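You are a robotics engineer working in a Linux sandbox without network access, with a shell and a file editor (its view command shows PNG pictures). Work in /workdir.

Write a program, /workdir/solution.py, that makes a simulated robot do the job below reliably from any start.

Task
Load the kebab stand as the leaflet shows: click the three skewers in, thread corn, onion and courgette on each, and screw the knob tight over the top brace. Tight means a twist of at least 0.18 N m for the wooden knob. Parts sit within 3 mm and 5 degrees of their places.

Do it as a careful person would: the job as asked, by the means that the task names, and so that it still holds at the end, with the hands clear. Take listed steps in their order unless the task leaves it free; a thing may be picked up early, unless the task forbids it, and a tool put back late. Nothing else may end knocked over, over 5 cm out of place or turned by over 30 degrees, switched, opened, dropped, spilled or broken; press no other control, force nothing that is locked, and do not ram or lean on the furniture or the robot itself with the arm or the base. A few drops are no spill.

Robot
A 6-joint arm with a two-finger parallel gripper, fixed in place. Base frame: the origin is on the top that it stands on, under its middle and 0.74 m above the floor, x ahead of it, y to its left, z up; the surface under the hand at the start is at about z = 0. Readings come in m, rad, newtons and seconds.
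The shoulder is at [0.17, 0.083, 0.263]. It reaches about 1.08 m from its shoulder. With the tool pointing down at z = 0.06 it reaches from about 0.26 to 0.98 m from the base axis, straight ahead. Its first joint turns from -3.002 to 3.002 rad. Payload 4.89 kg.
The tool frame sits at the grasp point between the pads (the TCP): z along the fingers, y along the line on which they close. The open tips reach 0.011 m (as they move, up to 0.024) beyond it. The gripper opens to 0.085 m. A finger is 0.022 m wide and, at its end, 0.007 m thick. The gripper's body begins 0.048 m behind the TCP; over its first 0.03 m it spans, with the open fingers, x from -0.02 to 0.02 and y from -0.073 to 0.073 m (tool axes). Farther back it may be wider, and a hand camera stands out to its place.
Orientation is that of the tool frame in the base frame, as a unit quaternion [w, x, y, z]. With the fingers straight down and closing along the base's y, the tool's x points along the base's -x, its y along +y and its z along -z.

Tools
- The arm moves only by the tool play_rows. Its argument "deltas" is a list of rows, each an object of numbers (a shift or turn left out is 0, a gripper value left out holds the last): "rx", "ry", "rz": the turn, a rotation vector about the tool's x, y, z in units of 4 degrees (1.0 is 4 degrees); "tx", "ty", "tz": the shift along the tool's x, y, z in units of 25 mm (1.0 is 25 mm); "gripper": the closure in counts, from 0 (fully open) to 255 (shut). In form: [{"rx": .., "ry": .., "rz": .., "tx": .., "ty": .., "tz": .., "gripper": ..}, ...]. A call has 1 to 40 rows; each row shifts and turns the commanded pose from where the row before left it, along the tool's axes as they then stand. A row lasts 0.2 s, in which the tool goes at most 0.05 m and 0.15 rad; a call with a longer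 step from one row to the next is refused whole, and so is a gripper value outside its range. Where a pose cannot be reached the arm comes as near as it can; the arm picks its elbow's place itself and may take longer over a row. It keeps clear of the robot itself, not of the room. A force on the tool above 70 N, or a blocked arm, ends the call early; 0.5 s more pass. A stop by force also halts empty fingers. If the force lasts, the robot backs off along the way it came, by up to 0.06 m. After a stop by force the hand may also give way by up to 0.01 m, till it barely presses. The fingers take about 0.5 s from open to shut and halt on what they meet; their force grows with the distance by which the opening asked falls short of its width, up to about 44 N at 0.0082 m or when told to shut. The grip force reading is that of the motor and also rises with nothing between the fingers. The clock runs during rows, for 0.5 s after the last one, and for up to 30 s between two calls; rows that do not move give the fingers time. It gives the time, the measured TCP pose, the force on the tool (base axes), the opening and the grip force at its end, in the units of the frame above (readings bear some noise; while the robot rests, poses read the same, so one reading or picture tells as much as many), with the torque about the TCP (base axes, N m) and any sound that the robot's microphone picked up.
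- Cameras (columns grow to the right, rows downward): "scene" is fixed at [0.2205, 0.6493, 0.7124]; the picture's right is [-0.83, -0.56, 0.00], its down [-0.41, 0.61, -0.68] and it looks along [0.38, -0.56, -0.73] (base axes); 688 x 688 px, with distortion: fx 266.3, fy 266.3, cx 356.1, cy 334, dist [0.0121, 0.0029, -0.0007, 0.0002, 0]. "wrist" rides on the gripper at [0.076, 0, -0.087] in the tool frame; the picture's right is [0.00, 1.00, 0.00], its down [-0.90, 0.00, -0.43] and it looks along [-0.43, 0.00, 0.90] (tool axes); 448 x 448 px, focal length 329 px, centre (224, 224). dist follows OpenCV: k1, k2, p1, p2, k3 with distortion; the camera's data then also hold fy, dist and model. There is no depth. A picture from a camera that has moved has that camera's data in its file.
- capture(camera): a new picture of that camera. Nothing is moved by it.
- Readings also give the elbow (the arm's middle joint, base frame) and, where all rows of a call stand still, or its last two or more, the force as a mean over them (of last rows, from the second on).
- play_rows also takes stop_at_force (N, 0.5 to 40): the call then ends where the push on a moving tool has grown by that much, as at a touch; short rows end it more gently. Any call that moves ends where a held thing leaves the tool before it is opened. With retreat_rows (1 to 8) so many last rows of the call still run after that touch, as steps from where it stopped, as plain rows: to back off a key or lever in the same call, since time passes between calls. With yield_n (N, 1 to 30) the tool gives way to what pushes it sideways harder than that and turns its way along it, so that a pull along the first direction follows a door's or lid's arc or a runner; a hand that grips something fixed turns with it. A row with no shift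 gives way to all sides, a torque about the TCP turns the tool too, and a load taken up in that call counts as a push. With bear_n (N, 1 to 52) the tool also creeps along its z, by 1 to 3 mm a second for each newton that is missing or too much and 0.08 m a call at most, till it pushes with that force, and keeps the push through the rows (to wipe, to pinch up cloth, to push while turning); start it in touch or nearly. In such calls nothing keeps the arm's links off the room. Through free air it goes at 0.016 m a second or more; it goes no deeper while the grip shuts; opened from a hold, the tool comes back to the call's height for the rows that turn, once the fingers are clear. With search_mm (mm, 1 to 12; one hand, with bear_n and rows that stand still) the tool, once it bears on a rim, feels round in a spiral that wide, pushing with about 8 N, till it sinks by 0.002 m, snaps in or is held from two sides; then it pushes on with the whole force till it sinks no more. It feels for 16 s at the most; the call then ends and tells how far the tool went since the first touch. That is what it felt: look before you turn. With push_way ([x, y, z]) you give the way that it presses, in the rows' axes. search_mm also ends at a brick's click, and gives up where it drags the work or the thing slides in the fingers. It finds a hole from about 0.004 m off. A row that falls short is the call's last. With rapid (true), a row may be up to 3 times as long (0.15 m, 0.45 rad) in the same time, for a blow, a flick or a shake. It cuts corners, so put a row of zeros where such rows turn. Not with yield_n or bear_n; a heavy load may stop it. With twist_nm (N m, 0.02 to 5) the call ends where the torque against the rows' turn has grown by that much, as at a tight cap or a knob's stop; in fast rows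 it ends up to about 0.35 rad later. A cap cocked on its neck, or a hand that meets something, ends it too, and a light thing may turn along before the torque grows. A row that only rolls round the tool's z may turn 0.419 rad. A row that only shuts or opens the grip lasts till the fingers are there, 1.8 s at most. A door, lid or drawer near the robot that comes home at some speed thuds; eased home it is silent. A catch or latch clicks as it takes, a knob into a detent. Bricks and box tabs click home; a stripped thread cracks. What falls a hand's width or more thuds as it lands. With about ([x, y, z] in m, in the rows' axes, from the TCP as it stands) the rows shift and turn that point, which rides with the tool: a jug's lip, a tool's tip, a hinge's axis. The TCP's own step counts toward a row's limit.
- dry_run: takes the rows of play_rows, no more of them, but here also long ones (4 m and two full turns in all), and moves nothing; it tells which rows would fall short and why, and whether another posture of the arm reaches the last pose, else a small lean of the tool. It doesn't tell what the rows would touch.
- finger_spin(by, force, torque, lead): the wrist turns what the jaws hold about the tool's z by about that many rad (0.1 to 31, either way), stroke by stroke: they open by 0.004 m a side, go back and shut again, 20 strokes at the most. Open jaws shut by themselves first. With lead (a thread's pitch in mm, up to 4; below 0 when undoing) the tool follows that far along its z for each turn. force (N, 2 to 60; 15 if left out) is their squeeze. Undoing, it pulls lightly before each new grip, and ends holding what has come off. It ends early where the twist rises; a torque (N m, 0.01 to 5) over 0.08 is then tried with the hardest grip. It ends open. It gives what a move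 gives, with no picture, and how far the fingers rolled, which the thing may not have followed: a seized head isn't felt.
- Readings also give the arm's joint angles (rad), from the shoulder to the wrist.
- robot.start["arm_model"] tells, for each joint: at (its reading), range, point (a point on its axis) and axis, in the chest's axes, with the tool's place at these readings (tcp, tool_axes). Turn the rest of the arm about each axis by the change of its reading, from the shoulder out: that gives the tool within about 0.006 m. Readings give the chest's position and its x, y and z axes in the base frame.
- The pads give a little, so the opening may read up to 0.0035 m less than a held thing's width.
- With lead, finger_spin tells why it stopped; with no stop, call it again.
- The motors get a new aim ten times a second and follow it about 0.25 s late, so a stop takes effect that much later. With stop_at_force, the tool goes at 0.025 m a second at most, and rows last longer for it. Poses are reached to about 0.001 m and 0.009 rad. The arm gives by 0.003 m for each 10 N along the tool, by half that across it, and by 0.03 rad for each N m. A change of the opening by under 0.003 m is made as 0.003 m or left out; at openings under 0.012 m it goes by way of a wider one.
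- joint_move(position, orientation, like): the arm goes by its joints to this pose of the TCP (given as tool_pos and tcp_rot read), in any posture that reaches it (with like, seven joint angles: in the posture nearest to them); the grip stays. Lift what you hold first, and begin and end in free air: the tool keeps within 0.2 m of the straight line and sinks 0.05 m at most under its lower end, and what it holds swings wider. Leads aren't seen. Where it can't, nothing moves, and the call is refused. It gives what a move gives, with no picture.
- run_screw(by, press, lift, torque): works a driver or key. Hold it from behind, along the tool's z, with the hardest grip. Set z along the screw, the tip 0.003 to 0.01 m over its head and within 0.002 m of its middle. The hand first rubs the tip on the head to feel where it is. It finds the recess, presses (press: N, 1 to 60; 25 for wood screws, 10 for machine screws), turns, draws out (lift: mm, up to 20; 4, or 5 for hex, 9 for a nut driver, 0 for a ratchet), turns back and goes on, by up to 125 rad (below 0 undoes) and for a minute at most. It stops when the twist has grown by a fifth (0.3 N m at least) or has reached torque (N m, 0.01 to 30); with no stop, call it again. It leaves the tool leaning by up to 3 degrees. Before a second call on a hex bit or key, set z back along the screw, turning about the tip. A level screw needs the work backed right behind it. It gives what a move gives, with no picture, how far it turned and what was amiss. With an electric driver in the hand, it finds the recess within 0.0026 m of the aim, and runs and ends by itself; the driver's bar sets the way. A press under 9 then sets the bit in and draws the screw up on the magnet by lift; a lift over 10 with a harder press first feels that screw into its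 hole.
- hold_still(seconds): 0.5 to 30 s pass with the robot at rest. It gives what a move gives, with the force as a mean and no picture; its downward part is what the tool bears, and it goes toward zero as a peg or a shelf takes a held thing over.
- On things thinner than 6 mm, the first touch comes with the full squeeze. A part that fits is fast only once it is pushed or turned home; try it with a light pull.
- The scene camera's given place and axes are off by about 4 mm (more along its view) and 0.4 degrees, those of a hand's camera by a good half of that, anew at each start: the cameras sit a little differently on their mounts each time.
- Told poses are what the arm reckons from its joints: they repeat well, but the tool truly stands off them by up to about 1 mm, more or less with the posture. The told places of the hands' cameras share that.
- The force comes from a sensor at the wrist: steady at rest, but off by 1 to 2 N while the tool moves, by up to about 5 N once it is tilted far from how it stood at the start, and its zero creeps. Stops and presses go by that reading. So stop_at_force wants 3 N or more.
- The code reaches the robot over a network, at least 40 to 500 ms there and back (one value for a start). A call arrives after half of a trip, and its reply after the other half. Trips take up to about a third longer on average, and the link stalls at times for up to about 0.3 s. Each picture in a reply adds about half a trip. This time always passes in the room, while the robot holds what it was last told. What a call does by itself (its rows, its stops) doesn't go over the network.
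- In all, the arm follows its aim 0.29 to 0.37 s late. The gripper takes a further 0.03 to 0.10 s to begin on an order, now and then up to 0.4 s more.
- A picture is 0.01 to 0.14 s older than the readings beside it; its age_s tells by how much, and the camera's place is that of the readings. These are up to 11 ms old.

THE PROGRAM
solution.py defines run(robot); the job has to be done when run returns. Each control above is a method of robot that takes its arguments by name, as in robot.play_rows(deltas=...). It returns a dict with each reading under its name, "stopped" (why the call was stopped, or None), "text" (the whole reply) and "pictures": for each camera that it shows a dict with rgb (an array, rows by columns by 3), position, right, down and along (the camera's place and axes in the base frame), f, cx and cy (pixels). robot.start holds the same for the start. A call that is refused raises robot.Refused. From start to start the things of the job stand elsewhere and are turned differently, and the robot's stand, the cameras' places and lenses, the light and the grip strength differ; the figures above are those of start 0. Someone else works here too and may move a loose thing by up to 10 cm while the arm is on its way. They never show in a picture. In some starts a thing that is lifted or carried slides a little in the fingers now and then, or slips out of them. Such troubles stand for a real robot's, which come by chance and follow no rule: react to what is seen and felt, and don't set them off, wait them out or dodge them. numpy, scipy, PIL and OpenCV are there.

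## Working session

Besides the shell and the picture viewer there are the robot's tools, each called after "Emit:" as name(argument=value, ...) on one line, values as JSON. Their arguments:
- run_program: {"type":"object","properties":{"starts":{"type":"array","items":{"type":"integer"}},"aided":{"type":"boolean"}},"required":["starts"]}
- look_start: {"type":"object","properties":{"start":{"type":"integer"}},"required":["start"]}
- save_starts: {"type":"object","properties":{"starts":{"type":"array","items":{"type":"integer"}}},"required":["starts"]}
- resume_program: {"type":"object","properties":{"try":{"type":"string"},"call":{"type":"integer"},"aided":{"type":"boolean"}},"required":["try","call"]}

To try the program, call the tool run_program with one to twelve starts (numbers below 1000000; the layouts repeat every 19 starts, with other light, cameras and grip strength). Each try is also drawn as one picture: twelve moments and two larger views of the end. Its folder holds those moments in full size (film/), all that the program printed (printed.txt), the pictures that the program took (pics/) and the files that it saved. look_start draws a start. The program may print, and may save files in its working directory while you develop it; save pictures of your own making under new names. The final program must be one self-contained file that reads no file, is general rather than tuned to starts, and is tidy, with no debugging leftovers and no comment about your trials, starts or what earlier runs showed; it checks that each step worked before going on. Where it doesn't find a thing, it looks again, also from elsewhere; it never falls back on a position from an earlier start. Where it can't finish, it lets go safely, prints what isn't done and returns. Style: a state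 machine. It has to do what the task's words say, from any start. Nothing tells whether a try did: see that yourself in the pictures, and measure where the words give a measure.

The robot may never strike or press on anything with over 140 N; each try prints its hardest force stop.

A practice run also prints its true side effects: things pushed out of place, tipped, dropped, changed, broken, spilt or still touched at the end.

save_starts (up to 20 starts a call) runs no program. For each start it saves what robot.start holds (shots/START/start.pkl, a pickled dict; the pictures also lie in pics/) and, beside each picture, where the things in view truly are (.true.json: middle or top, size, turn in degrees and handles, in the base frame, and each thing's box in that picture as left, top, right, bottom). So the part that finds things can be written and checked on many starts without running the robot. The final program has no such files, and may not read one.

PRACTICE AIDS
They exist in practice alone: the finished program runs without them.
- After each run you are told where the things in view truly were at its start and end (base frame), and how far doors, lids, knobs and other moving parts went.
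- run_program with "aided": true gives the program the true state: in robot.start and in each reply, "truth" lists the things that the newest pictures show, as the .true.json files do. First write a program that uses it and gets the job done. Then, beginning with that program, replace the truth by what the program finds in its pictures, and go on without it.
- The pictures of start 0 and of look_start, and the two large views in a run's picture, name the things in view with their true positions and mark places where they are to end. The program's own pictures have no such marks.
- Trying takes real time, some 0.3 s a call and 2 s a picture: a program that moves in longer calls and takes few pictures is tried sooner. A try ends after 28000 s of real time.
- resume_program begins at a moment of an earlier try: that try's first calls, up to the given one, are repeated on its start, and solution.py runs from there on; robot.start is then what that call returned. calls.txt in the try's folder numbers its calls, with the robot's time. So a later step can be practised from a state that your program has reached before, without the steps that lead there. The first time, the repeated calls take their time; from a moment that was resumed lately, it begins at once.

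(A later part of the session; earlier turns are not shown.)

```bash
cd /workdir && cat src/f_kit.py src/f_lost.py
```

```text
# ---------------------------------------------------------------- the kit

PITCH_RADIUS = 0.0535       # of the sockets round the post, and of the brace's eyes
PLACES = PITCH_RADIUS * level(np.arange(3) * 2 * np.pi / 3)
TRAY_RADIUS, SOCKET_TOP, POST_TOP = 0.0888, 0.0237, 0.156
ROD, PEG = 0.114, 0.023     # a skewer's length above and below the top of its collar
THREAD, THREAD_PITCH = 34, 1.25     # how far the knob turns to its seat, and mm per turn
BOARD_TOP = 0.008


@dataclass(eq=False)
class Kind:
    """A kind of part. Its origin is the middle of its top face (a skewer's: of its collar)."""
    name: str
    count: int
    top: float          # height of that face where the part waits
    seat: float         # and on the stand
    width: float        # between the pads
    grip: float         # where the TCP holds it, above that face
    circles: list
    body: list          # upright cylinders: (centre of the top, radius, height)
    shades: tuple = ()  # of these cylinders

    @property
    def depth(self):
        return max(height - top[2] for top, _, height in self.body)

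    @property
    def middle(self):
        """The height of the middle of its first and thickest cylinder."""
        return self.body[0][0][2] - self.body[0][2] / 2


def slice_kind(name, height, seat, width, grip, face, shade, signal=green):
    return Kind(name, 3, height, seat, width, grip, [Circle((0, 0, 0), face, signal, face / 33)],
                [(0 * UP, width / 2, height)], (shade,))


SKEWER = Kind("skewer", 3, 0.032, 0.034, 0.005, 0.072, [Circle((0, 0, 0), 0.0129, blue)],
              [(0 * UP, 0.0125, 0.008), (-0.008 * UP, 0.0035, PEG - 0.008), (ROD * UP, 0.0025, ROD)],
              (STEEL, STEEL, thin))
CORN = slice_kind("corn wheel", 0.030, 0.064, 0.044, 0.004, 0.0135, YELLOW, blue)    # by its core
ONION = slice_kind("onion slice", 0.024, 0.088, 0.043, 0.008, 0.0202, PURPLE)
COURGETTE = slice_kind("courgette slice", 0.027, 0.115, 0.041, 0.005, 0.0200, GREEN)
BRACE = Kind("top brace", 1, 0.018, 0.148, 0.032, 0.012,
             [Circle((0, 0, 0), 0.0157)] + [Circle(eye - 0.014 * UP, 0.0098) for eye in PLACES],
             [(0 * UP, 0.016, 0.018)]
             + [(eye * out - 0.014 * UP, 0.009, 0.004) for eye in PLACES for out in (0.6, 1)])
KNOB = Kind("knob", 1, 0.031, 0.179, 0.032, 0.002,
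            [Circle((0, 0, -0.003), 0.0152, not_blue, depth=0.016)],
            [(-0.001 * UP, 0.0155, 0.020), (-0.021 * UP, 0.009, 0.010)], (BROWN, YELLOW))
SLICES = (CORN, ONION, COURGETTE)
SLICE_RIM = Circle((0, 0, 0), 0.021, oval=0.0008)
LEAFLET_ORDER = (SKEWER, *SLICES, BRACE, KNOB)


def surface(pose, body):
    """Points on the walls of a thing's cylinders."""
    return pose.point(np.vstack([
        rings(np.array(top) - drop * UP, [radius], max(6, int(radius * 900)))[0]
        for top, radius, height in body for drop in np.linspace(0, height, 2 + int(height / 0.01))]))


@dataclass(eq=False)
class Part:
    kind: Kind
    pose: Pose
    stray: bool = False     # it has fallen or tipped, and is known by its outline only

    def surface(self):
        return surface(self.pose, self.kind.body)


class Stand:
    """The stand's pose, and the parts that have been seen to sit on it."""

    def __init__(self, pose):
        self.pose = pose
        self.loads = []     # (kind, place) in the order of loading; the post is place None

    def seat(self, kind, place):
        offset = 0 if place is None else PLACES[place]
        return Pose(self.pose.point(offset + kind.seat * UP), self.pose.axes)

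    def uppermost(self, place):
        return next((kind for kind, at in reversed(self.loads) if at == place), None)

    def circles(self):
        """The tray's rim and whatever is uppermost at each socket."""
        circles = [Circle((0, 0, 0.016), TRAY_RADIUS, not_blue)]
        for place, offset in enumerate(PLACES):
            kind = self.uppermost(place)
            circles.append(replace(kind.circles[0], centre=offset + kind.seat * UP) if kind
                           else Circle(offset + SOCKET_TOP * UP, 0.0103))
        return circles

    def columns(self):
        """Clouds of points: on the post, and on what each place carries."""
        loads = {place: [surface(self.seat(kind, at), kind.body) for kind, at in self.loads if at == place]
                 for _, place in self.loads}
        return [surface(self.pose, [(POST_TOP * UP, 0.006, POST_TOP)]), *map(np.vstack, loads.values())]

    def surface(self):
        body = [(0.018 * UP, TRAY_RADIUS, 0.018)] + [(at + SOCKET_TOP * UP, 0.01, 0.01) for at in PLACES]
        return np.vstack([surface(self.pose, body), *self.columns()])


# ---------------------------------------------------------------- finding things

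def is_table(colour):
    return blueness(colour) > 0.08


def which_slice(view, pose):
    """Corn is yellow round a pale core; an onion's skin is purple, a courgette's green."""
    colour = view.sample(rings(pose.origin, [0.008, 0.016, 0.020], axis=pose.axis))[0]
    core, outer, skin = np.median(colour / colour[..., 1:2], 1)
    if skin[0] + skin[2] > 1.96:
        return ONION
    return CORN if core[2] - outer[2] > 0.04 else COURGETTE


def spoke_bearing(view, centre):
    """The bearing of one of the brace's three bright arms."""
    bright = light(view.sample(rings(centre, np.linspace(0.03, 0.06, 8), 120))[0]).mean(0)
    return -np.angle(np.fft.fft(bright)[3]) / 3


def shows_brass(view, point):
    """From above, the knob's neck shows only when the knob has tipped over."""
    return np.nan_to_num(view.share(YELLOW, rings(point, np.linspace(0.004, 0.022, 10)))).mean() > 0.03


def candidates(view, chart):
    """Spots in a picture that look like loose parts: (kind, point); any slice counts as onion."""
    colour, clear = view.sample(chart.points)
    red, grn, blu = np.moveaxis(colour, -1, 0)
    bright, table, mean = light(colour), is_table(colour), chart.ring_mean
    wood = (red > 1.04 * grn) & (blu < 0.88 * grn)
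    brown = (red > grn) & (red > 1.12 * blu) & (bright < 1.3)
    core, face = mean(bright, 0.006, 0.0115), mean(bright, 0.012, 0.017)
    hole = (core - mean(bright, 0, 0.003)) * (core > 1.15)
    pale = ndimage.grey_closing(bright, 3) > 1.1    # bridges an onion's dark rings
    collar = mean(blu, 0.004, 0.011)
    scores = (
        (BRACE, hole * (mean(table, 0.018, 0.040) > 0.5) * (mean(bright, 0.017, 0.02) < 0.85 * core), 0.2),
        (ONION, hole * (mean(pale, 0.006, 0.017) > 0.85) * (face - mean(bright, 0.024, 0.029) > 0.15), 0.2),
        (SKEWER, (collar - mean(blu, 0.014, 0.019)) * (collar > 1.15)
         * (mean(wood, 0.015, 0.022) > 0.6), 0.3),
        (KNOB, mean(brown, 0, 0.021) * (mean(brown, 0, 0.011) > 0.8)
         * (mean(table, 0.024, 0.032) > 0.55), 0.4))
    in_sight = (mean(clear, 0, 0.022) > 0.92) & (view.slant(chart.points) < deg(48))
    return [(kind, point) for kind, score, floor in scores
            for point in chart.peaks(score * in_sight, floor, 0.016)]


def fit_part(views, kind, pose, rise=0.0, tilt=0.0, reaches=(0.0035, 0.0012)):
    """Fit a part's pose to the pictures; None if they do not show such a part there."""
    fit = fit_circles(views, pose, kind.circles,
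                      [0.003, 0.003, rise, tilt, tilt, 0.05 * (kind is BRACE)], reaches)
    sound = fit.support.mean() > 0.6 and abs(fit.radii[0] - kind.circles[0].radius) < 0.0016
    return fit.pose if sound else None


def find_parts(view, chart):
    """The loose parts that one picture shows within a chart."""
    parts = []
    for kind, point in candidates(view, chart):
        if any(flat_distance(view.slide(point, part.pose.origin), part.pose.origin) < 0.02
               for part in parts):
            continue
        if kind in SLICES:
            rim = fit_circles([view], Pose(point), [SLICE_RIM], [0.003, 0.003, 0, 0.1, 0.1, 0], (0.0035,))
            if rim.support[0] < 0.55:
                continue
            kind = which_slice(view, rim.pose)
            guess = Pose(view.slide(rim.pose.origin, (kind.top + BOARD_TOP / 2) * UP), rim.pose.axes)
        else:
            middle = view.slide(point, (0.017 if kind is KNOB else kind.top) * UP)
            yaw = spoke_bearing(view, at_height(middle, 0.004)) if kind is BRACE else 0.0
            guess = Pose(at_height(middle, kind.top), turn(yaw * UP))
        if kind is KNOB and view.slant(point) < deg(30) and shows_brass(view, point):
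            continue
        pose = fit_part([view], kind, guess, tilt=0.1 * (kind in SLICES))
        if not pose and kind is CORN and norm(point - view.origin) > 0.35:
            pose = guess        # from afar the core's edge is too faint to measure
        if pose:
            parts.append(Part(kind, pose))
    return parts


def measure_part(views, sightings, kind):
    """A part's pose from several pictures, given where each of them alone shows it."""
    sight = [unit(pose.origin - view.origin) for view, pose in zip(views, sightings)]
    across = [np.eye(3) - np.outer(way, way) for way in sight]
    centre = np.linalg.solve(sum(across), sum(a @ pose.origin for a, pose in zip(across, sightings)))
    guess = Pose(centre, turn(sightings[-1].yaw * UP))
    pose = fit_part(views, kind, guess, 0.005, 0.2 * (kind in SLICES), (0.003, 0.0015, 0.001))
    if pose and pose.tilt < deg(5):
        floor = min((0, BOARD_TOP), key=lambda z: abs(z + kind.top - pose.origin[2]))
        lying = abs(floor + kind.top - pose.origin[2]) < 0.003
        flat = Pose(views[-1].slide(pose.origin, (floor + kind.top) * UP) if lying else pose.origin,
                    turn(pose.yaw * UP))
        pose = fit_part(views[-1:], kind, flat, reaches=(0.0015,))
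    return pose


def fit_stand(view, stand, guess):
    fit = fit_circles([view], guess, stand.circles(), [0.005, 0.005, 0, 0, 0, 0.1],
                      (0.005, 0.003, 0.0012))
    return fit.pose if fit.support[0] > 0.25 and np.sort(fit.support[1:])[1] > 0.5 else None


def find_stand(view, stand, centre, half):
    """Search a picture for the dark tray, and turn the stand till its three tops match."""
    chart = Chart(at_height(centre, 0.016), half, 0.002)
    colour, clear = view.sample(chart.points)
    dark = (light(colour) < 0.8) & ~is_table(colour) & clear

    def share(mask, inner, outer):
        return chart.ring_mean(mask & clear, inner, outer) / (chart.ring_mean(clear, inner, outer) + 0.1)

    score = share(dark, 0.066, 0.088) * share(~dark, 0.089, 0.10)
    for point in chart.peaks(score, 0.3, 0.05, 3):
        def brightness(pose):
            return sum(light(view.sample(rings(pose.point(c.centre), [0.75 * c.radius], 16))[0]).mean()
                       - light(view.sample(rings(pose.point(c.centre), [c.radius + 0.004], 16))[0]).mean()
                       for c in stand.circles()[1:])

        rim = fit_circles([view], Pose(at_height(point, 0)), stand.circles()[:1],
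                          [0.01, 0.01, 0, 0, 0, 0], (0.008, 0.003)).pose
        turns = [Pose(rim.origin, turn((stand.pose.yaw + yaw) * UP)) for yaw in deg(np.arange(-57, 61, 3))]
        pose = fit_stand(view, stand, max(turns, key=brightness))
        if pose:
            return pose
    return None


def fit_held(view, kind, pose):
    """The pose of a part between the fingers, where it may have slid down; None if unclear."""
    def fit(slide):
        guess = pose.changed(np.r_[-slide * UP, 0, 0, 0])
        face = np.median(view.sample(rings(guess.origin, [0.6 * edge.radius], axis=pose.axis))[0][0], 0)
        circle = replace(edge, signal=lambda colour: -norm(colour - face))
        return fit_circles([view], guess, [circle], [0.0001, 0.0004, 0.004, 0, 0, 0], (0.003, 0.001))

    edge = SLICE_RIM if kind is CORN else kind.circles[0]
    best = max(map(fit, np.arange(0, 0.02, 0.004)), key=lambda fit: fit.support[0])
    return best.pose if best.support[0] > 0.6 else None


def height_over_seat(view, kind, seat):
    """How far above its seat on the stand a picture shows a part; None if it is not there."""
    edge = kind.circles[0]
    for rise in np.arange(0, 0.04 if kind in SLICES else 0.01, 0.006):
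        fit = fit_circles([view], seat.changed(np.r_[rise * UP, 0, 0, 0]), [edge],
                          [0.001, 0.001, 0.002, 0, 0, 0])
        if (fit.support[0] > 0.55 and abs(fit.radii[0] - edge.radius) < 0.001
                and flat_distance(fit.pose.origin, seat.origin) < 0.003
                and (kind not in SLICES or which_slice(view, fit.pose) is kind)):
            return fit.pose.origin[2] - seat.origin[2]
    return None
# ---------------------------------------------------------------- parts that have fallen

def outline(view, origins, axes, cylinder):
    """The outline of a part's cylinder for many poses at once, as points and outward normals.
    A normal is as long as the piece of outline that it stands for."""
    top, radius, height = cylinder
    axes = axes[:, None]
    middle = origins[:, None] + (top[2] - height / 2) * axes
    sight = unit(middle - view.origin)
    side = unit(np.cross(axes, sight))
    far, along = np.cross(side, axes), np.cross(sight, side)
    steepness, length = abs(np.vecdot(axes, sight))[..., None], np.vecdot(axes, along)[..., None]
    n, m = 1 + int(height / 0.006), 1 + int(radius / 0.003)
    wall, cap = (np.arange(n)[:, None] + 0.5) / n - 0.5, (np.arange(m)[:, None] + 0.5) / m * np.pi
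    points, normals = [], []
    for way in (1, -1):
        end = middle + way * height / 2 * axes
        facing = np.sign(np.vecdot(view.origin - end, way * axes))[..., None]
        points += [middle + wall * height * axes + way * radius * side,
                   end + radius * (np.cos(cap) * side + facing * np.sin(cap) * far)]
        normals += [np.repeat(way * side * length * height / n, n, 1),
                    (steepness * np.cos(cap) * side + way * np.sin(cap) * along) * radius * np.pi / m]
    return np.hstack(points), np.hstack(normals)


def lowest_point(kind, origins, axes):
    slope = np.hypot(axes[..., 0], axes[..., 1])
    return np.min([origins[..., 2] + (top[2] - drop) * axes[..., 2] - radius * slope
                   for top, radius, height in kind.body for drop in (0, height)], 0)


def match_outline(views, kind, middles, axes, margin):
    """For each of a part's cylinders and for many poses: the length of outline that has the
    right shade on its inside only, and the length that is in sight."""
    matched, seen = np.zeros((2, len(kind.body), len(axes)))
    for view, (k, shade) in itertools.product(views, enumerate(kind.shades)):
        points, normals = outline(view, middles - kind.middle * axes, axes, kind.body[k])
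        contrast = (view.share(shade, points - min(margin, 0.7 * kind.body[k][1]) * unit(normals))
                    - 1.5 * view.share(shade, points + margin * unit(normals)))
        if k:
            rays, ahead = points - view.origin, (middles - view.origin)[:, None]
            share = np.vecdot(ahead, axes[:, None]) / np.vecdot(rays, axes[:, None])
            contrast[(share < 1) & (norm(share[..., None] * rays - ahead) < kind.body[0][1])] = np.nan
        matched[k] += np.nansum(contrast * norm(normals), 1)
        seen[k] += (np.isfinite(contrast) * norm(normals)).sum(1)
    return matched, seen


def fit_outline(views, kind, middles, axes):
    """Breed the pose that fits the pictures best from a crowd of guesses, each the middle of
    the part's thickest cylinder and its axis. Returns the length of outline that matches
    and the pose, which is None if it fits badly."""
    rng = np.random.default_rng(0)
    lever = 0.08 if kind is SKEWER else 0.025
    crowd = np.hstack([middles, lever * axes])
    for margin in np.r_[np.geomspace(0.004, 0.001, 10), np.full(8 * len(views), 0.001)]:
        middles, axes = crowd[:, :3], unit(crowd[:, 3:])
        matched, seen = match_outline(views, kind, middles, axes, margin)
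        floor = lowest_point(kind, middles - kind.middle * axes, axes)
        cost = (0.2 * seen - matched).sum(0) + 0.3 * abs(floor) + 20 * np.maximum(-0.001 - floor, 0)
        best = np.hstack([middles, lever * axes])[np.argsort(cost)[:30]]
        a, b, c = best[rng.integers(30, size=(3, 170))]
        crowd = np.vstack([best, a + rng.uniform(0, 0.9, (170, 1)) * (b - c)
                           + rng.normal(0, margin / 4, a.shape)])
    middle, axis = best[:1, :3], unit(best[:1, 3:])
    matched, seen = match_outline(views, kind, middle, axis, 0.002)
    _say("outline", kind.name, middle[0].round(4), axis[0].round(2), np.round([matched.sum() / max(seen.sum(), 1e-6), seen[0, 0] / len(views) / (2 * np.pi * kind.body[0][1]), matched[0, 0] / max(seen[0, 0], 1e-6), matched.sum() / len(views)], 2)) if matched.sum() > 0.04 else 0
    sound = (matched.sum() > max(0.06 * len(views), 0.4 * seen.sum())
             and seen[0, 0] > 3 * kind.body[0][1] * len(views) and matched[0, 0] > 0)
    return (matched.sum(), Pose(middle[0] - kind.middle * axis[0], swing(axis[0]))) if sound else (0, None)


def find_stray(view, chart, kind):
    """The pose of a part of this kind, however it lies, that one picture shows; or None."""
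    rng = np.random.default_rng(0)
    shade = np.nan_to_num(view.share(kind.shades[0], chart.points))
    size = 0.008 if kind is SKEWER else 0.014
    score = chart.ring_mean(shade, 0, size) - 1.5 * chart.ring_mean(shade, 2 * size, 3 * size)
    fits = [(0, None)]
    for point in chart.peaks(score * (view.slant(chart.points) < deg(48)), 0.2, 0.015, 10):
        axes = unit(rng.normal(size=(6000 if kind is SKEWER else 600, 3)))
        middles = view.slide(point, kind.body[0][1] * UP) + rng.normal(0, 0.002, axes.shape)
        fits.append(fit_outline([view], kind, middles, axes))
    return max(fits, key=lambda fit: fit[0])[1]


def measure_stray(views, sightings, kind):
    """A fallen part's pose from several pictures, given how each of them alone shows it."""
    rng = np.random.default_rng(0)
    middles, axes = [], []
    for view, pose in zip(views, sightings):
        ray = pose.point(kind.middle * UP) - view.origin
        middles.append(view.origin + (1.03 - rng.exponential(0.06, (1500, 1))) * ray)
        axes += [pose.axis + rng.normal(0, 0.6, (1000, 1)) * unit(ray), rng.normal(size=(500, 3))]
    return fit_outline(views, kind, np.vstack(middles), unit(np.vstack(axes)))[1]
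```

```bash
cd /workdir && cat src/d_view.py src/e_fit.py; cat dev/tail.py dev/x3.py
```

```text
# ---------------------------------------------------------------- pictures

CAMERA_AT = np.array([0.076, 0.0, -0.087])     # in the tool frame
TABLE_BLUE = np.array([0.78, 1.0, 1.11])


def tip_reach(gap):
    """How far the finger tips stand beyond the TCP at this opening."""
    return np.sqrt(0.057 ** 2 - (gap / 2 - 0.006) ** 2) - 0.0328


def finger_boxes(gap):
    """Both fingers as (low corner, high corner) boxes in the tool frame."""
    half, tip = gap / 2, tip_reach(gap)
    left = [((-0.011, half, tip - 0.018), (0.011, half + 0.008, tip)),
            ((-0.012, half, tip - 0.040), (0.012, half + 0.018, tip - 0.018)),
            ((-0.020, half, tip - 0.070), (0.020, 0.050 + 0.27 * gap, tip - 0.040))]
    return left + [((a[0], -b[1], a[2]), (b[0], -a[1], b[2])) for a, b in left]


def corners(box):
    return np.array(list(itertools.product(*zip(*box))))


class View:
    """A picture with its camera, whose stated pose is corrected by `mount` along its own axes
    and by `bias` along the base's."""

    def __init__(self, picture, mount=np.zeros(6), bias=np.zeros(3)):
        self.picture, self.bias = picture, bias
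        self.rgb = np.asarray(picture["rgb"], np.float32)
        self.stated = np.array([picture[k] for k in ("right", "down", "along")], float).T
        self.mount(mount)
        self.clear = np.ones(self.rgb.shape[:2], np.float32)
        self.shades = {}
        self.balance()

    def mount(self, correction):
        self.origin = self.picture["position"] - self.bias + self.stated @ correction[:3]
        self.axes = self.stated @ turn(correction[3:])

    def balance(self):
        """Scale the colours so that the blue table looks the same in any light."""
        smooth = cv2.GaussianBlur(self.rgb, (0, 0), 1.5)
        r, g, b = np.moveaxis(smooth, -1, 0)
        bluish = (b > 1.17 * r) & (g > 1.12 * r) & (b > 0.93 * g) & (g > 0.6 * np.median(g))
        table = np.median(smooth[bluish], 0) if bluish.mean() > 0.01 else 110 * TABLE_BLUE
        self.colour = (self.rgb * TABLE_BLUE / table).astype(np.float32)

    def without(self, clouds):
        """A copy that leaves out of account what the hulls of these clouds of points cover."""
        view = copy.copy(self)
        view.clear = self.clear.copy()
        for points in clouds:
            ahead = points[(points - self.origin) @ self.axes[:, 2] > 0.01]
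            if len(ahead):
                hull = cv2.convexHull(np.round(self.pixels(ahead)).astype(np.int32))
                cv2.fillConvexPoly(view.clear, hull, 0.0)
                cv2.polylines(view.clear, [hull], True, 0.0, 9)
        return view

    def pixels(self, points):
        x, y, z = np.moveaxis((points - self.origin) @ self.axes, -1, 0)
        behind = z < 1e-3
        x, y = (np.where(behind, 3.0, np.clip(v / np.maximum(z, 1e-3), -3, 3)) for v in (x, y))
        k1, k2, p1, p2, k3 = self.picture.get("dist", np.zeros(5))
        s = np.minimum(x * x + y * y, 4.0)
        radial = 1 + s * (k1 + s * (k2 + s * k3))
        u = x * radial + 2 * p1 * x * y + p2 * (s + 2 * x * x)
        v = y * radial + p1 * (s + 2 * y * y) + 2 * p2 * x * y
        f = self.picture["f"]
        return np.stack([self.picture["cx"] - 0.5 + f * u,
                         self.picture["cy"] - 0.5 + self.picture.get("fy", f) * v], -1)

    def sample(self, points):
        """Colours at a 2-D array of points in space, and whether each is in plain sight."""
        uv = self.pixels(points).astype(np.float32)
        colour = cv2.remap(self.colour, uv, None, cv2.INTER_CUBIC, borderMode=cv2.BORDER_REPLICATE)
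        return np.maximum(colour, 0.01), cv2.remap(self.clear, uv, None, cv2.INTER_LINEAR) > 0.99

    def share(self, shade, points):
        """How well a 2-D array of points matches a shade, from 0 to 1; NaN where hidden."""
        if shade not in self.shades:
            self.shades[shade] = np.float32(shade(cv2.GaussianBlur(self.colour, (0, 0), 0.7) + 0.01))
        shown = np.where(self.clear > 0, self.shades[shade], np.float32("nan"))
        return cv2.remap(shown, self.pixels(points).astype(np.float32), None, cv2.INTER_LINEAR,
                         borderValue=np.nan)

    def covers(self, points):
        """Which of a 2-D array of points the picture shows well: not steeply, not at its edge."""
        inside = ndimage.binary_erosion(self.clear, iterations=14).astype(np.float32)
        shown = cv2.remap(inside, self.pixels(points).astype(np.float32), None, cv2.INTER_NEAREST)
        return (shown > 0) & (self.slant(points) < deg(42))

    def slide(self, points, anchor, normal=UP):
        """Move points along their lines of sight onto a plane."""
        rays = points - self.origin
        return self.origin + rays * (((anchor - self.origin) @ normal) / (rays @ normal))[..., None]

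    def slant(self, points):
        """How far from the vertical the lines of sight to these points are."""
        return np.arctan2(flat_distance(points, self.origin), self.origin[2] - points[..., 2])


class Chart:
    """A square, level grid of points, for pictures redrawn as if seen from straight above."""

    def __init__(self, centre, half, cell):
        self.cell = cell
        ticks = np.arange(-round(half / cell), round(half / cell) + 1) * cell
        x, y = np.meshgrid(ticks, ticks, indexing="ij")
        self.points = np.asarray(centre, float) + np.stack([x, y, 0 * x], -1)

    def ring_mean(self, image, inner, outer):
        n = int(np.ceil(outer / self.cell))
        r = np.hypot(*np.mgrid[-n:n + 1, -n:n + 1]) * self.cell
        kernel = np.clip(np.minimum(outer - r, r - inner if inner else 1) / self.cell + 0.5, 0, 1)
        return cv2.filter2D(image.astype(np.float32), -1, kernel / kernel.sum())

    def peaks(self, score, floor, spacing, most=12):
        top = score == ndimage.maximum_filter(score, size=2 * int(spacing / self.cell) + 1)
        found = np.argwhere(top & (score > floor))
        return [self.points[i, j] for i, j in sorted(found, key=lambda ij: -score[tuple(ij)])[:most]]


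def rings(centre, radii, count=48, axis=UP):
    """Points on concentric circles: an array of radii by bearings by 3."""
    spokes = level(np.arange(count) * 2 * np.pi / count) @ swing(axis).T
    return centre + np.asarray(radii)[:, None, None] * spokes


def light(colour):
    return colour.mean(-1)


def blueness(colour):
    return (colour[..., 2] - colour[..., 0]) / (colour[..., 2] + colour[..., 0])



def shade_of(*ranges):
    """A test for colours within any of these ranges of red/green, blue/green and lightness."""
    def shade(colour):
        tones = np.dstack([colour[..., ::2] / colour[..., 1:2], light(colour)])
        inside = [(np.minimum(tones - low, high - tones) / [0.12, 0.08, 0.35]).min(-1)
                  for low, high in ranges]
        return np.clip(np.max(inside, 0) + 0.5, 0, 1)
    return shade


def thin(colour):
    """A test for narrow things that differ from the ground by more than a shadow does."""
    ground = cv2.medianBlur(np.uint8(np.clip(100 * colour, 1, 255)), 25) / 100
    ratio = np.log((colour + 0.1) / (ground + 0.1))
    shadow = np.clip(light(ratio), -0.35, 0)
    contrast = np.hypot(light(ratio) - shadow, 1.5 * norm(ratio - light(ratio)[..., None]))
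    contrast = cv2.GaussianBlur(contrast, (0, 0), 0.7)
    return np.clip(3 * contrast / np.maximum(cv2.dilate(contrast, np.ones((5, 5))), 0.22) - 0.8, 0, 1)


STEEL = shade_of(((0.86, 0.82, 0.80), (1.16, 1.10, 9.00)))
YELLOW = shade_of(((0.90, 0.00, 0.20), (1.60, 0.60, 9.00)), ((0.95, 0.00, 1.30), (1.11, 0.80, 9.00)))
PURPLE = shade_of(((0.92, 1.03, 0.15), (3.00, 3.00, 9.00)))
GREEN = shade_of(((0.00, 0.40, 0.15), (1.02, 0.93, 9.00)), ((0.00, 0.40, 0.10), (0.68, 1.10, 0.70)))
BROWN = shade_of(((0.98, 0.76, 0.10), (1.45, 1.02, 1.05)))

# ---------------------------------------------------------------- measuring round edges

@dataclass
class Pose:
    """Where a thing is; its z axis is the axis of the round part."""
    origin: np.ndarray
    axes: np.ndarray = field(default_factory=lambda: np.eye(3))

    @property
    def axis(self):
        return self.axes[:, 2]

    @property
    def yaw(self):
        return bearing(self.axes[:, 0])

    @property
    def tilt(self):
        return np.arccos(np.clip(self.axis[2], -1, 1))

    def point(self, local):
        return self.origin + np.asarray(local, float) @ self.axes.T

    def changed(self, by):
        """Shifted and turned along its own axes."""
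        return Pose(self.point(by[:3]), self.axes @ turn(by[3:]))

    def seen_from(self, p, R):
        return Pose(R.T @ (self.origin - p), R.T @ self.axes)

    def carried_by(self, p, R):
        return Pose(p + R @ self.origin, R @ self.axes)


def green(colour):
    return colour[..., 1]


def blue(colour):
    return colour[..., 2]


def darkness(colour):
    return -light(colour)


def not_blue(colour):
    return -2 * blueness(colour)


@dataclass
class Circle:
    """A round edge of a thing, across which `signal` falls on the way out."""
    centre: tuple
    radius: float
    signal: object = green
    oval: float = 0.0        # how far it may be out of round
    depth: float = 0.0       # for an outline: the height of the cylinder below it
    band: float = 0.002      # how wide the surfaces on its two sides are


@dataclass
class Fit:
    pose: Pose
    support: np.ndarray      # for each circle, the share of its edge that was found in place
    error: float
    radii: np.ndarray
    mount: np.ndarray


SPOKES = 64


def edge_points(view, pose, circle, reach):
    """Lines of sight to a circle's edge (camera frame), searched within `reach` of its guess."""
    step = 0.0002
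    centre = pose.point(np.array(circle.centre) - circle.depth / 2 * UP)
    pixel = norm(centre - view.origin) / view.picture["f"]
    span = int(max(circle.band, 1.5 * pixel) / step)
    n = int(reach / step) + span
    points = rings(centre, circle.radius + np.arange(-n, n + 1) * step, SPOKES, pose.axis)
    ends = view.slide(centre + circle.depth / 2 * pose.axis, centre, pose.axis) - centre
    points += np.sign((points[-1] - centre) @ ends)[:, None] * ends
    colour, clear = view.sample(points)
    signal = circle.signal(colour)
    broad = ndimage.correlate1d(signal, np.r_[np.ones(span), 0, -np.ones(span)] / span, axis=0)
    sharp = -ndimage.gaussian_filter1d(signal, 0.6 * pixel / step, axis=0, order=1)
    coarse = span + np.argmax(broad[span:-span], 0)
    near = abs(np.arange(len(signal))[:, None] - coarse) <= max(0.0008, pixel) / step
    best = np.clip(np.argmax(np.where(near, sharp, -9), 0), 1, len(signal) - 2)
    spoke = np.arange(SPOKES)
    a, b, c = (sharp[best + k, spoke] for k in (-1, 0, 1))
    good = ((b >= a) & (b >= c) & (broad[coarse, spoke] > 0.1)
            & ndimage.minimum_filter1d(clear, 2 * span, axis=0)[best, spoke])
    between = (a - c) / np.minimum(2 * (a - 2 * b + c), -1e-9)
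    found = points[best, spoke] + between[:, None] * (points[1] - points[0])
    return (found[good] - view.origin) @ view.axes, clear[n].sum()


def edge_offsets(view, pose, circle, rays, shape):
    """How far outside a circle these lines of sight pass."""
    points = view.origin + rays @ view.axes.T

    def in_plane(drop):
        centre = pose.point(np.array(circle.centre) - drop * UP)
        return ((view.slide(points, centre, pose.axis) - centre) @ pose.axes)[:, :2]

    out = in_plane(0.0)
    if circle.depth:
        down = in_plane(circle.depth) - out
        out = out + down * np.clip(-(out * down).sum(1) / (down * down).sum(1), 0, 1)[:, None]
    twice = 2 * np.arctan2(out[:, 1], out[:, 0])
    return norm(out) - circle.radius - shape @ [np.ones_like(twice), np.cos(twice), np.sin(twice)]


def fit_circles(views, pose, circles, give, reaches=(0.003, 0.0015), mount=None):
    """Fit a thing's pose to its round edges. `give` tells how far each of the six coordinates
    may be off (0: it is known). With `mount`, the camera's mounting is fitted as well."""
    pairs = list(itertools.product(views, enumerate(circles)))
    scale = np.r_[give, np.repeat([0.003, deg(0.3)], 3) * (mount is not None),
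                  np.ravel([(0.0006, c.oval, c.oval) for c in circles])]
    free = scale > 0
    values = np.zeros(len(scale))
    if mount is not None:
        values[6:12] = mount
        for view in views:
            view.mount(mount)

    def offsets(x):
        values[free] = x * scale[free]
        if mount is not None:
            for view in views:
                view.mount(values[6:12])
        shapes, moved = values[12:].reshape(-1, 3), pose.changed(values[:6])
        return [edge_offsets(view, moved, circle, points, shapes[k])
                for (view, (k, circle)), (points, _) in zip(pairs, edges)]

    def cost(x, tolerance):
        off = np.concatenate(offsets(x)) / tolerance
        return np.r_[np.sign(off) * np.sqrt(np.log1p(off ** 2)), stiffness * x]

    stiffness = np.r_[np.ones(6), np.full(6, 5.0), np.ones(3 * len(circles))][free]
    for reach in reaches:
        now = pose.changed(values[:6])
        edges = [edge_points(view, now, circle, reach) for view, (_, circle) in pairs]
        rest = offsets(least_squares(cost, values[free] / scale[free], args=(reach / 5,),
                                     xtol=1e-5, ftol=1e-5, x_scale="jac").x)
    hits, seen = np.zeros((2, len(circles)))
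    for (_, (k, circle)), (_, visible), off in zip(pairs, edges, rest):
        hits[k] += (abs(off) < 0.0008 + circle.oval / 2).sum()
        seen[k] += max(visible, SPOKES / 2)
    rest = np.concatenate(rest)
    return Fit(pose.changed(values[:6]), hits / seen, np.median(abs(rest)) if len(rest) else 1.0,
               values[12::3] + [c.radius for c in circles], values[6:12].copy())


# ---- development logging (not part of the final program)
import pickle as _pk, time as _tm, traceback as _tb
_LOG=[]; _J=[None]; _S=['']
def _say(*a): _F.write(" ".join(map(str,a))+"\n"); _F.flush()
def _truth_of(part):
    K=part.kind; nm={'skewer':'steel skewer','knob':'wooden knob'}.get(K.name,K.name); c=part.pose.point([0,0,0.0455 if K is SKEWER else -K.depth/2])
    T=[t for d in _LOG[-3:] for t in d['truth'] or [] if t['name']==nm][::-1]
    if not T: return '%s at %s tilt %.0f'%(nm,c.round(3).tolist(),np.degrees(part.pose.tilt))
    t=min(T,key=lambda t:norm(t['centre']-c)); return '%s at %s d=%s tilt %.0f/%d'%(nm,t['centre'],np.round(1e3*(c-t['centre']),1).tolist(),np.degrees(part.pose.tilt),t['tilt'])
class _Proxy:
    def __init__(s,r): s._r=r; s.start=r.start; s.Refused=r.Refused; s.n=0; s.moved=0
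    def __getattr__(s,k):
        f=getattr(s._r,k)
        def g(**kw):
            j=_J[0]
            if s.moved: _F.write('      err %s\n'%np.round(1e3*(j.arm.position-j.arm.p),1).tolist()) if norm(j.arm.position-j.arm.p)>0.0008 else 0
            s.moved=k not in('capture','dry_run')
            r=f(**kw); s.n+=1
            if k=='capture':
                a=j.arm; w=j.world
                _LOG.append(dict(n=s.n,tag=_S[0],pic=dict(r['pictures']['wrist']),p=a.position,R=a.axes,gap=a.gap,truth=r.get('truth'),mount=w.mount.copy(),bias=w.bias.copy(),
                   held=w.held and (w.held.kind.name,w.held.pose.origin,w.held.pose.axes),stand=w.stand and (w.stand.pose.origin,w.stand.pose.axes,[(k.name,p) for k,p in w.stand.loads])))
                x=''
                if w.held and r.get('truth'):
                    nm={'skewer':'steel skewer','knob':'wooden knob'}.get(w.held.kind.name,w.held.kind.name); K=w.held.kind
                    c=w.carried().point([0,0,0.0455 if K is SKEWER else -K.depth/2]); T=[t for t in r['truth'] if t['name']==nm]
                    if T:
                        t=min(T,key=lambda t:norm(t['centre']-c)); x='HELD %s d=%s dtilt=%.0f'%(nm,np.round(1e3*(t['centre']-c),1).tolist(),t['tilt']-np.degrees(w.carried().tilt))
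                _say('  #%d pic %d'%(s.n,len(_LOG)-1),x)
            elif k=='dry_run':
                if 'fall short' in r['text']: _say('  #%d dry: %s'%(s.n,r['text'][:170].replace('\n',' ')))
            else:
                _say('  #%d %s n=%d %s t=%.0f p=%s F=%s T=%s gap=%.4f/%.0f %s %s'%(s.n,k[:5],len(kw.get('deltas',[])),{a:b for a,b in kw.items() if a not in('deltas','position','orientation','like')} or '',r['t'],r['tool_pos'],np.round(r['ft_force'],1).tolist(),np.round(r['ft_torque'],2).tolist(),r['finger_gap'],r['finger_force'],r.get('heard') or '',(r['stopped'] or '').replace('the force on the tool changed by as much as was asked','FORCE')[:110].split('; the commanded')[0]))
                for ln in r['text'].splitlines():
                    if re.search('short|reach|felt|rolled|stroke',ln): _say('     >',ln[:300])
            return r
        return g
import io as _io, zlib as _zl
def _snap(j,name):
    G={id(v):k for k,v in globals().items() if isinstance(v,(type,Kind)) or callable(v) and getattr(v,'__module__',None)==run.__module__}
    class P(_pk.Pickler):
        def persistent_id(s,o):
            if isinstance(o,_Proxy): return '_proxy'
            return G.get(id(o))
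    b=_io.BytesIO(); keep=j.sightings; j.sightings=[]
    P(b).dump((name,j)); j.sightings=keep
    open('snap_%d_%s.z'%(j.arm.robot.n,name),'wb').write(_zl.compress(b.getvalue(),1))
def _unsnap(f,proxy):
    class U(_pk.Unpickler):
        def persistent_load(s,k): return proxy if k=='_proxy' else globals()[k]
    return U(_io.BytesIO(_zl.decompress(open(f,'rb').read()))).load()
def _wrap(name):
    f=getattr(Job,name)
    def g(self):
        _S[0]=name; _say(name.upper(),'cpu=%.0f'%_tm.process_time(),self.part and (self.part.kind.name,self.part.pose.origin.round(4).tolist(),round(np.degrees(self.part.pose.tilt),1)))
        if name in('choose','examine','carry','plug_in','set_down','thread_on','seat_brace','screw_on','tighten','verify','recover','finish'): _snap(self,name)
        try: return f(self)
        except Setback as e: _say('  SETBACK',e); raise
    setattr(Job,name,g)
for _s in State:
    if _s is not State.DONE: _wrap(_s.name.lower())
def run(robot):
    global _F
    _F=open('log.txt','w'); px=_Proxy(robot); first=State.SURVEY
    if '_RESUME' in globals():
        name,j=_unsnap(_RESUME,px); first=State[name.upper()]; px.n=int(_RESUME.split('snap_')[1].split('_')[0]); _J[0]=j
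        px.start=dict(px.start,pictures=_pk.load(open('/workdir/shots/0/start.pkl','rb'))['pictures'])
        for a,b in((j,Job(px)),(j.world,World(j.arm))):
            for k,v in b.__dict__.items(): a.__dict__.setdefault(k,v)
    else: j=_J[0]=Job(px)
    try:
        if '_prepare' in globals(): _prepare(j)
        else: j.run(first)
    except Exception: print(_tb.format_exc()[-1500:])
    _say('END cpu=%.0f'%_tm.process_time(),'mount',j.world.mount.round(4),j.world.bias.round(4))
    w=j.world; print('loads',w.stand and len(w.stand.loads))
    _pk.dump(dict(log=_LOG,room=w.room.surface(),parts=[(p.kind.name,p.pose.origin) for p in w.parts],table=w.room.table,seen=w.room.seen),open('data.pkl','wb'))

# practice harness: let go of parts on the way, to exercise the recovery
_DROP={'skewer':0.6,'corn wheel':0.5,'onion slice':0.5,'courgette slice':0.5,'top brace':1,'knob':1}
_print=print
def print(*a):
    _say('PRINT',*a)
    if not re.match('[a-z_]+: ',str(a[0])): _print(*a)
def _prepare(j):
    arm=j.arm; rng=np.random.default_rng(int(_tm.time()*1000)%2**32); done=set(); armed=[None]
    move,carry=Arm.move,Job.carry
    def carry2(self):
        n=len(self.world.stand.loads); k=self.world.held.kind
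        if n not in done and rng.random()<_DROP[k.name]: armed[0]=rng.uniform(0.1,0.95)
        done.add(n); return carry(self)
    def move2(self,path,rest=0):
        if armed[0] is None: return move(self,path,rest)
        n=min(int(armed[0]*len(path)),36); armed[0]=None; k=j.world.held.kind; rows=self.rows(path[:n+3])
        rows[n]['gripper']=int(255*(1-(k.width+0.008)/0.085))
        self.call('play_rows',deltas=rows); self.lose_track()
        _say('DROP',k.name,len(j.world.stand.loads),path[n][0].round(3),'to stand %.2f'%flat_distance(path[n][0],j.world.stand.pose.origin))
        self.call('hold_still',seconds=1); self.jaws(0)
        raise Setback('dropped')
    Arm.move,Job.carry=move2,carry2
    j.run()
```

```bash
cd /workdir && cat dev/ed.py dev/smoke.py dev/ev3.py dev/res.sh dev/snaplib.py; ls tries 2>/dev/null | tail -5; ls -d */ ; nproc; grep -h -i "leaves the tool\|left the tool\|slipped\|slid" */*/log.txt 2>/dev/null | cut -c1-150 | sed 's/#[0-9]*//' | awk '{print $1,$2,$3,$4,$5,$6}' | sort | uniq -c | sort -rn | head -20
```

```text
def _p(f): return f if '/' in f else '/workdir/src/%s.py'%f
def sub(f,a,b):
    f=_p(f); s=open(f).read(); assert s.count(a)==1,(f,a,s.count(a)); open(f,'w').write(s.replace(a,b))
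def cut(f,a,b,new):
    f=_p(f); s=open(f).read(); assert s.count(a)==1,(f,a,s.count(a)); i=s.index(a); k=s.index(b,i); open(f,'w').write(s[:i]+new+s[k:])
import pickle,runpy,os,sys,numpy as np,ast,builtins,symtable
from scipy.spatial.transform import Rotation as Ro
src=open('/workdir/solution.py').read()
os.makedirs('/tmp/smoke',exist_ok=True); os.chdir('/tmp/smoke')
G=runpy.run_path('/workdir/solution.py')
def walk(t):
    for s in t.get_symbols():
        if s.is_global() and s.is_referenced() and s.get_name() not in G and not hasattr(builtins,s.get_name()) and s.get_name() not in('eye','out','_F','_RESUME','_prepare'): print('UNDEFINED',s.get_name(),'in',t.get_name())
    for c in t.get_children(): walk(c)
walk(symtable.symtable(src,'s','exec'))
T=ast.parse(src); defined={n.name for n in ast.walk(T) if isinstance(n,ast.FunctionDef)}|{n.attr for n in ast.walk(T) if isinstance(n,ast.Attribute) and isinstance(n.ctx,ast.Store)}|{n.target.id for n in ast.walk(T) if isinstance(n,ast.AnnAssign)}
for n in ast.walk(T):
    if isinstance(n,ast.Attribute) and (getattr(n.value,'id',None) in('self','arm','world','stand','kind','view','room','pilot','part','fit','pose','held') or getattr(n.value,'attr',None) in('arm','world','stand','kind','room','part','pose','held')) and n.attr not in defined|{'HEIGHTS'}: print('ATTR?',n.attr,n.lineno)
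    if isinstance(n,ast.Attribute) and getattr(n.value,'id',None)=='State' and n.attr not in G['State'].__members__: print('STATE?',n.attr)
class Stop(BaseException): pass
class R:
    class Refused(Exception): pass
    def __init__(s): s.start=pickle.load(open('/workdir/shots/0/start.pkl','rb')); s.r=dict(s.start); s.n=0
    def pose(s): return np.array(s.r['tool_pos']),Ro.from_quat(np.roll(s.r['tcp_rot'],-1))
    def tick(s):
        s.n+=1
        if s.n>12: raise Stop
        return s.r
    def play_rows(s,deltas,**k):
        p,q=s.pose()
        for d in deltas:
            p=p+q.apply([d.get(a,0)*.025 for a in('tx','ty','tz')]); q=q*Ro.from_rotvec([np.radians(4)*d.get(a,0) for a in('rx','ry','rz')])
        s.r=dict(s.r,tool_pos=p.tolist(),tcp_rot=np.roll(q.as_quat(),1).tolist()); return s.tick()
    def __getattr__(s,k): return lambda **kw: s.tick()
if '_RESUME' not in G:
    try: G['run'](R())
    except Stop: print('smoke ok')
import sys,glob,re
AB=dict(SURVEY='Sv',CALIBRATE='Cal',CHOOSE='',LOCATE='L',APPROACH='A',EXAMINE='Ex',LOOK_ROUND='LR',GRASP='G',SET_DOWN='SD',CARRY='C',PLUG_IN='P',REGRIP='Rg',CLICK_IN='K',THREAD_ON='T',SEAT_BRACE='B',SCREW_ON='Sc',UNSCREW='Un',TIGHTEN='Ti',VERIFY='V',RECOVER='',GIVE_UP='GIVEUP',FINISH='FIN',END='')
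for run in [r for a in sys.argv[1:] for r in sorted(glob.glob('/workdir/runs/'+a))]:
    print('==',run.split('/')[-1]); cur=[]; odd=False; call=0; pic=0; n=0
    for ln in open(run+'/log.txt').read().splitlines():
        m=re.match(r'  #(\d+) (pic (\d+))?',ln)
        if m: call=int(m[1]); pic=int(m[3] or pic)
        if 'pop' in ln or 'crack' in ln or 'limit at 70' in ln: cur.append('{%s#%d}'%('pop' if 'pop' in ln else 'crack' if 'crack' in ln else '70N',call)); odd=True
        m=re.match('([A-Z_]+) cpu',ln)
        if m:
            s=AB[m[1]]
            if s: cur.append(s)
            if s in('Ex','SD','LR'): odd=True
        elif ln.startswith('DROP'): cur.append('DROP(%s %s #%d p%d)'%(ln.split()[1],ln.split()[-1],call,pic)); odd=True
        elif 'SETBACK' in ln and 'dropped' not in ln: cur.append('!(%s #%d p%d)'%(re.sub('the |slice |wheel ','',ln.split('SETBACK ')[1])[:48],call,pic)); odd=True
        elif ln.startswith('stray'): cur.append('<%s>'%re.sub('.* at ','',ln).replace(', ',','))
        elif ln.startswith('twists'): cur.append(ln); odd=True
        elif ln.startswith('rise') and 'None' not in ln:
            if odd: print(' %d:'%n,' '.join(cur)[:1100])
            cur=[]; odd=False; n+=1
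    if odd or cur!=['FIN']: print(' %d: UNFINISHED'%n,' '.join(cur)[:1300])
#!/bin/bash
# res.sh run call_state [extra]
cd /workdir; f=$(ls /workdir/runs/$1/snap_$2*.z | head -1); echo "_RESUME='$f'" > dev/_res.py; echo $f; shift; shift; dev/build.sh dev/_res.py "$@"
exec(open('/workdir/dev/lib.py').read())
import zlib,io,pickle
class FakeRobot:
    class Refused(Exception): pass
    def __init__(s): s.start=pickle.load(open('/workdir/shots/0/start.pkl','rb'))
    def dry_run(s,**k): return dict(text='')
def unsnap(pat):
    f=sorted(glob.glob('/workdir/runs/'+pat))[0]; r=FakeRobot()
    class U(pickle.Unpickler):
        def persistent_load(s,k): return r if k=='_proxy' else globals()[k]
    return U(io.BytesIO(zlib.decompress(open(f,'rb').read()))).load()[1]
dev/
pics/
runs/
shots/
src/
start0/
2
      7 SETBACK a move did not arrive:
      1 slid [0.0002 0.0001 0.0325]  
      1 slid [0.0001 0.0003 0.0059]  
      1 slid [0. 0. 0.004]  
      1 slid [-0.0022 -0.0014 0.0072]  
      1 slid [-0.0015 -0.0005 0.0028]  
      1 slid [-0.0001 -0.0002 0.0041]  
      1 slid [ 0.0013 -0.0014 0.0032] 
      1 slid [ 0.0004 -0.001 0.0037] 
      1 slid [ 0.0002 -0.0002 0.004 ]
      1 slid [ 0. -0.0002 0.0078] 
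      1 slid [ 0. -0.0001 0.0025] 
      1 play_ n=9 t=405 p=[0.9274, -0.1878, 0.2047]
      1 play_ n=4 t=508 p=[0.9733, -0.3546, 0.0744]
      1 play_ n=27 t=75 p=[0.6563, -0.3116, 0.2812]
      1 play_ n=27 t=268 p=[0.4563, -0.2396, 0.219]
      1 play_ n=23 t=452 p=[0.527, -0.3357, 0.3198]
      1 play_ n=22 t=101 p=[0.2527, 0.6174, 0.2815]
      1 play_ n=21 t=128 p=[0.8609, -0.393, 0.2829]
      1 play_ n=12 t=680 p=[0.5932, -0.2002, 0.2184]
```

```bash
cd /workdir && ls runs | sed 's/_start.*//' | uniq -c | tr '\n' ' '; grep -H "left the\|leaves\|slipp" runs/*/log.txt | grep -v SETBACK | grep -v PRINT| cut -c1-260; python3 dev/ev3.py '031_start17' | cut -c1-900
```

```text
      1 002       1 003       1 004       1 005       1 006       1 007       1 008       2 009       1 010      10 011       2 012       2 013       2 014       2 015       1 016       2 017       1 018       1 019       1 020       1 021       4 022       4 023       6 024       4 025       9 027       1 028       1 029       4 030       4 031 runs/024_start5/log.txt:  #407 play_ n=4  t=508 p=[0.9733, -0.3546, 0.0744] F=[0.2, -1.0, -0.1] T=[0.11, -0.02, 0.06] gap=0.0276  stopped in row 4: the held thing left the tool
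runs/025_start13/log.txt:  #383 play_ n=9  t=405 p=[0.9274, -0.1878, 0.2047] F=[0.0, -0.2, -1.7] T=[0.03, -0.01, -0.01] gap=0.0229/0  stopped in row 4: the held thing left the tool
runs/027_start31/log.txt:  #53 play_ n=27  t=75 p=[0.6563, -0.3116, 0.2812] F=[0.7, 0.3, -0.3] T=[-0.04, 0.12, 0.02] gap=0.0000/30 thud stopped in row 20: the held thing left the tool
runs/027_start33/log.txt:  #90 play_ n=22  t=101 p=[0.2527, 0.6174, 0.2815] F=[-0.1, 0.0, -0.3] T=[0.0, 0.0, -0.01] gap=0.0000/30 thud stopped in row 17: the held thing left the tool
runs/027_start36/log.txt:  #102 play_ n=21  t=128 p=[0.8609, -0.393, 0.2829] F=[-0.1, 1.4, 0.0] T=[-0.21, 0.01, -0.03] gap=0.0000/35  stopped in row 5: the held thing left the tool
runs/027_start37/log.txt:  #209 play_ n=27  t=268 p=[0.4563, -0.2396, 0.219] F=[-0.3, 0.5, -0.1] T=[-0.06, -0.05, -0.02] gap=0.0368/0 thud stopped in row 15: the held thing left the tool
runs/027_start37/log.txt:  #356 play_ n=23  t=452 p=[0.527, -0.3357, 0.3198] F=[0.1, -0.5, -0.5] T=[0.09, -0.01, 0.0] gap=0.0348/0 thud stopped in row 16: the held thing left the tool
runs/031_start12/log.txt:  #443 play_ n=12  t=680 p=[0.5932, -0.2002, 0.2184] F=[0.2, -0.5, -0.5] T=[0.06, 0.04, -0.01] gap=0.0372/0 thud stopped in row 9: the held thing left the tool
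== 031_start17
 1: L A G C DROP(skewer 0.07 #76 p16) Sv Ex <[0.761,-0.378,0.008] d=[1.1,-0.9,-0.1] tilt 95/95> G C P Rg K V
 2: L A G C DROP(skewer 0.10 #141 p24) Sv Ex !(a close look did not show skewer #247 p57) Sv Ex <[0.855,-0.425,0.024] d=[0.4,-0.4,0.7] tilt 78/77> G !(fingers met something on way to skewer #285 p66) Ex <[0.857,-0.421,0.024] d=[0.5,-0.1,0.8] tilt 77/78> G !(fingers met something on way to skewer #303 p69) Ex <[0.862,-0.424,0.008] d=[0.1,-0.9,0.3] tilt 96/95> G !(fingers met something on way to skewer #322 p72) Ex <[0.862,-0.424,0.008] d=[0.4,-1.0,0.5] tilt 96/95> G !(fingers met something on way to skewer #341 p75) Ex <[0.862,-0.424,0.008] d=[0.3,-0.9,1.1] tilt 96/95> G !(fingers met something on way to skewer #359 p78) Ex <[0.862,-0.424,0.008] d=[0.3,-1.0,1.3] tilt 96/95> G SD Ex <[0.852,0.018,0.008] d=[0.7,-0.8,-0.3] tilt 95/95> G SD Ex <[0.851,0.024,0.008] d=[0.3,-0.6,1.3] tilt 95/95> G SD Ex <[0.851,0.023,0.008] d=[1.1,-0.1,0.3] tilt 95/95> G SD Ex <[0.848,0.024,0.008] d=[1.2,-0.6,1.
 4: L A G !(fingers closed to 0.0375 m on corn wheel #5676 p774) L A G C T V
 5: L A G C DROP(corn 0.18 #5728 p783) Sv L A G C T V
 6: L A G C DROP(onion 0.20 #5778 p791) Sv L A G C T V
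 7: L A G C DROP(onion 0.06 #5828 p799) Sv L A G C T V
 8: L A G C DROP(onion 0.04 #5878 p807) Sv Ex <[0.69,-0.218,0.03] d=[-1.0,-1.2,-5.6] tilt 85/90> G SD !(place is out of reach #5904 p811) SD L A G C T V
 12: UNFINISHED L A G C DROP(top 0.10 #6035 p834) Sv !(no top brace was found #6131 p864) Sv !(no top brace was found #6189 p882) Sv !(no top brace was found #6282 p912) Sv !(no top brace was found #6322 p924) Sv !(no top brace was found #6364 p937) Sv !(no top brace was found #6457 p967) Sv !(no top brace was found #6551 p997) Sv !(no top brace was found #6645 p1027) Sv !(no top brace was found #6697 p1043) Sv !(no top brace was found #6791 p1073) Sv !(no top brace was found #6885 p1103) Sv !(no top brace was found #6979 p1133) Sv !(no top brace was found #7073 p1163) GIVEUP
```

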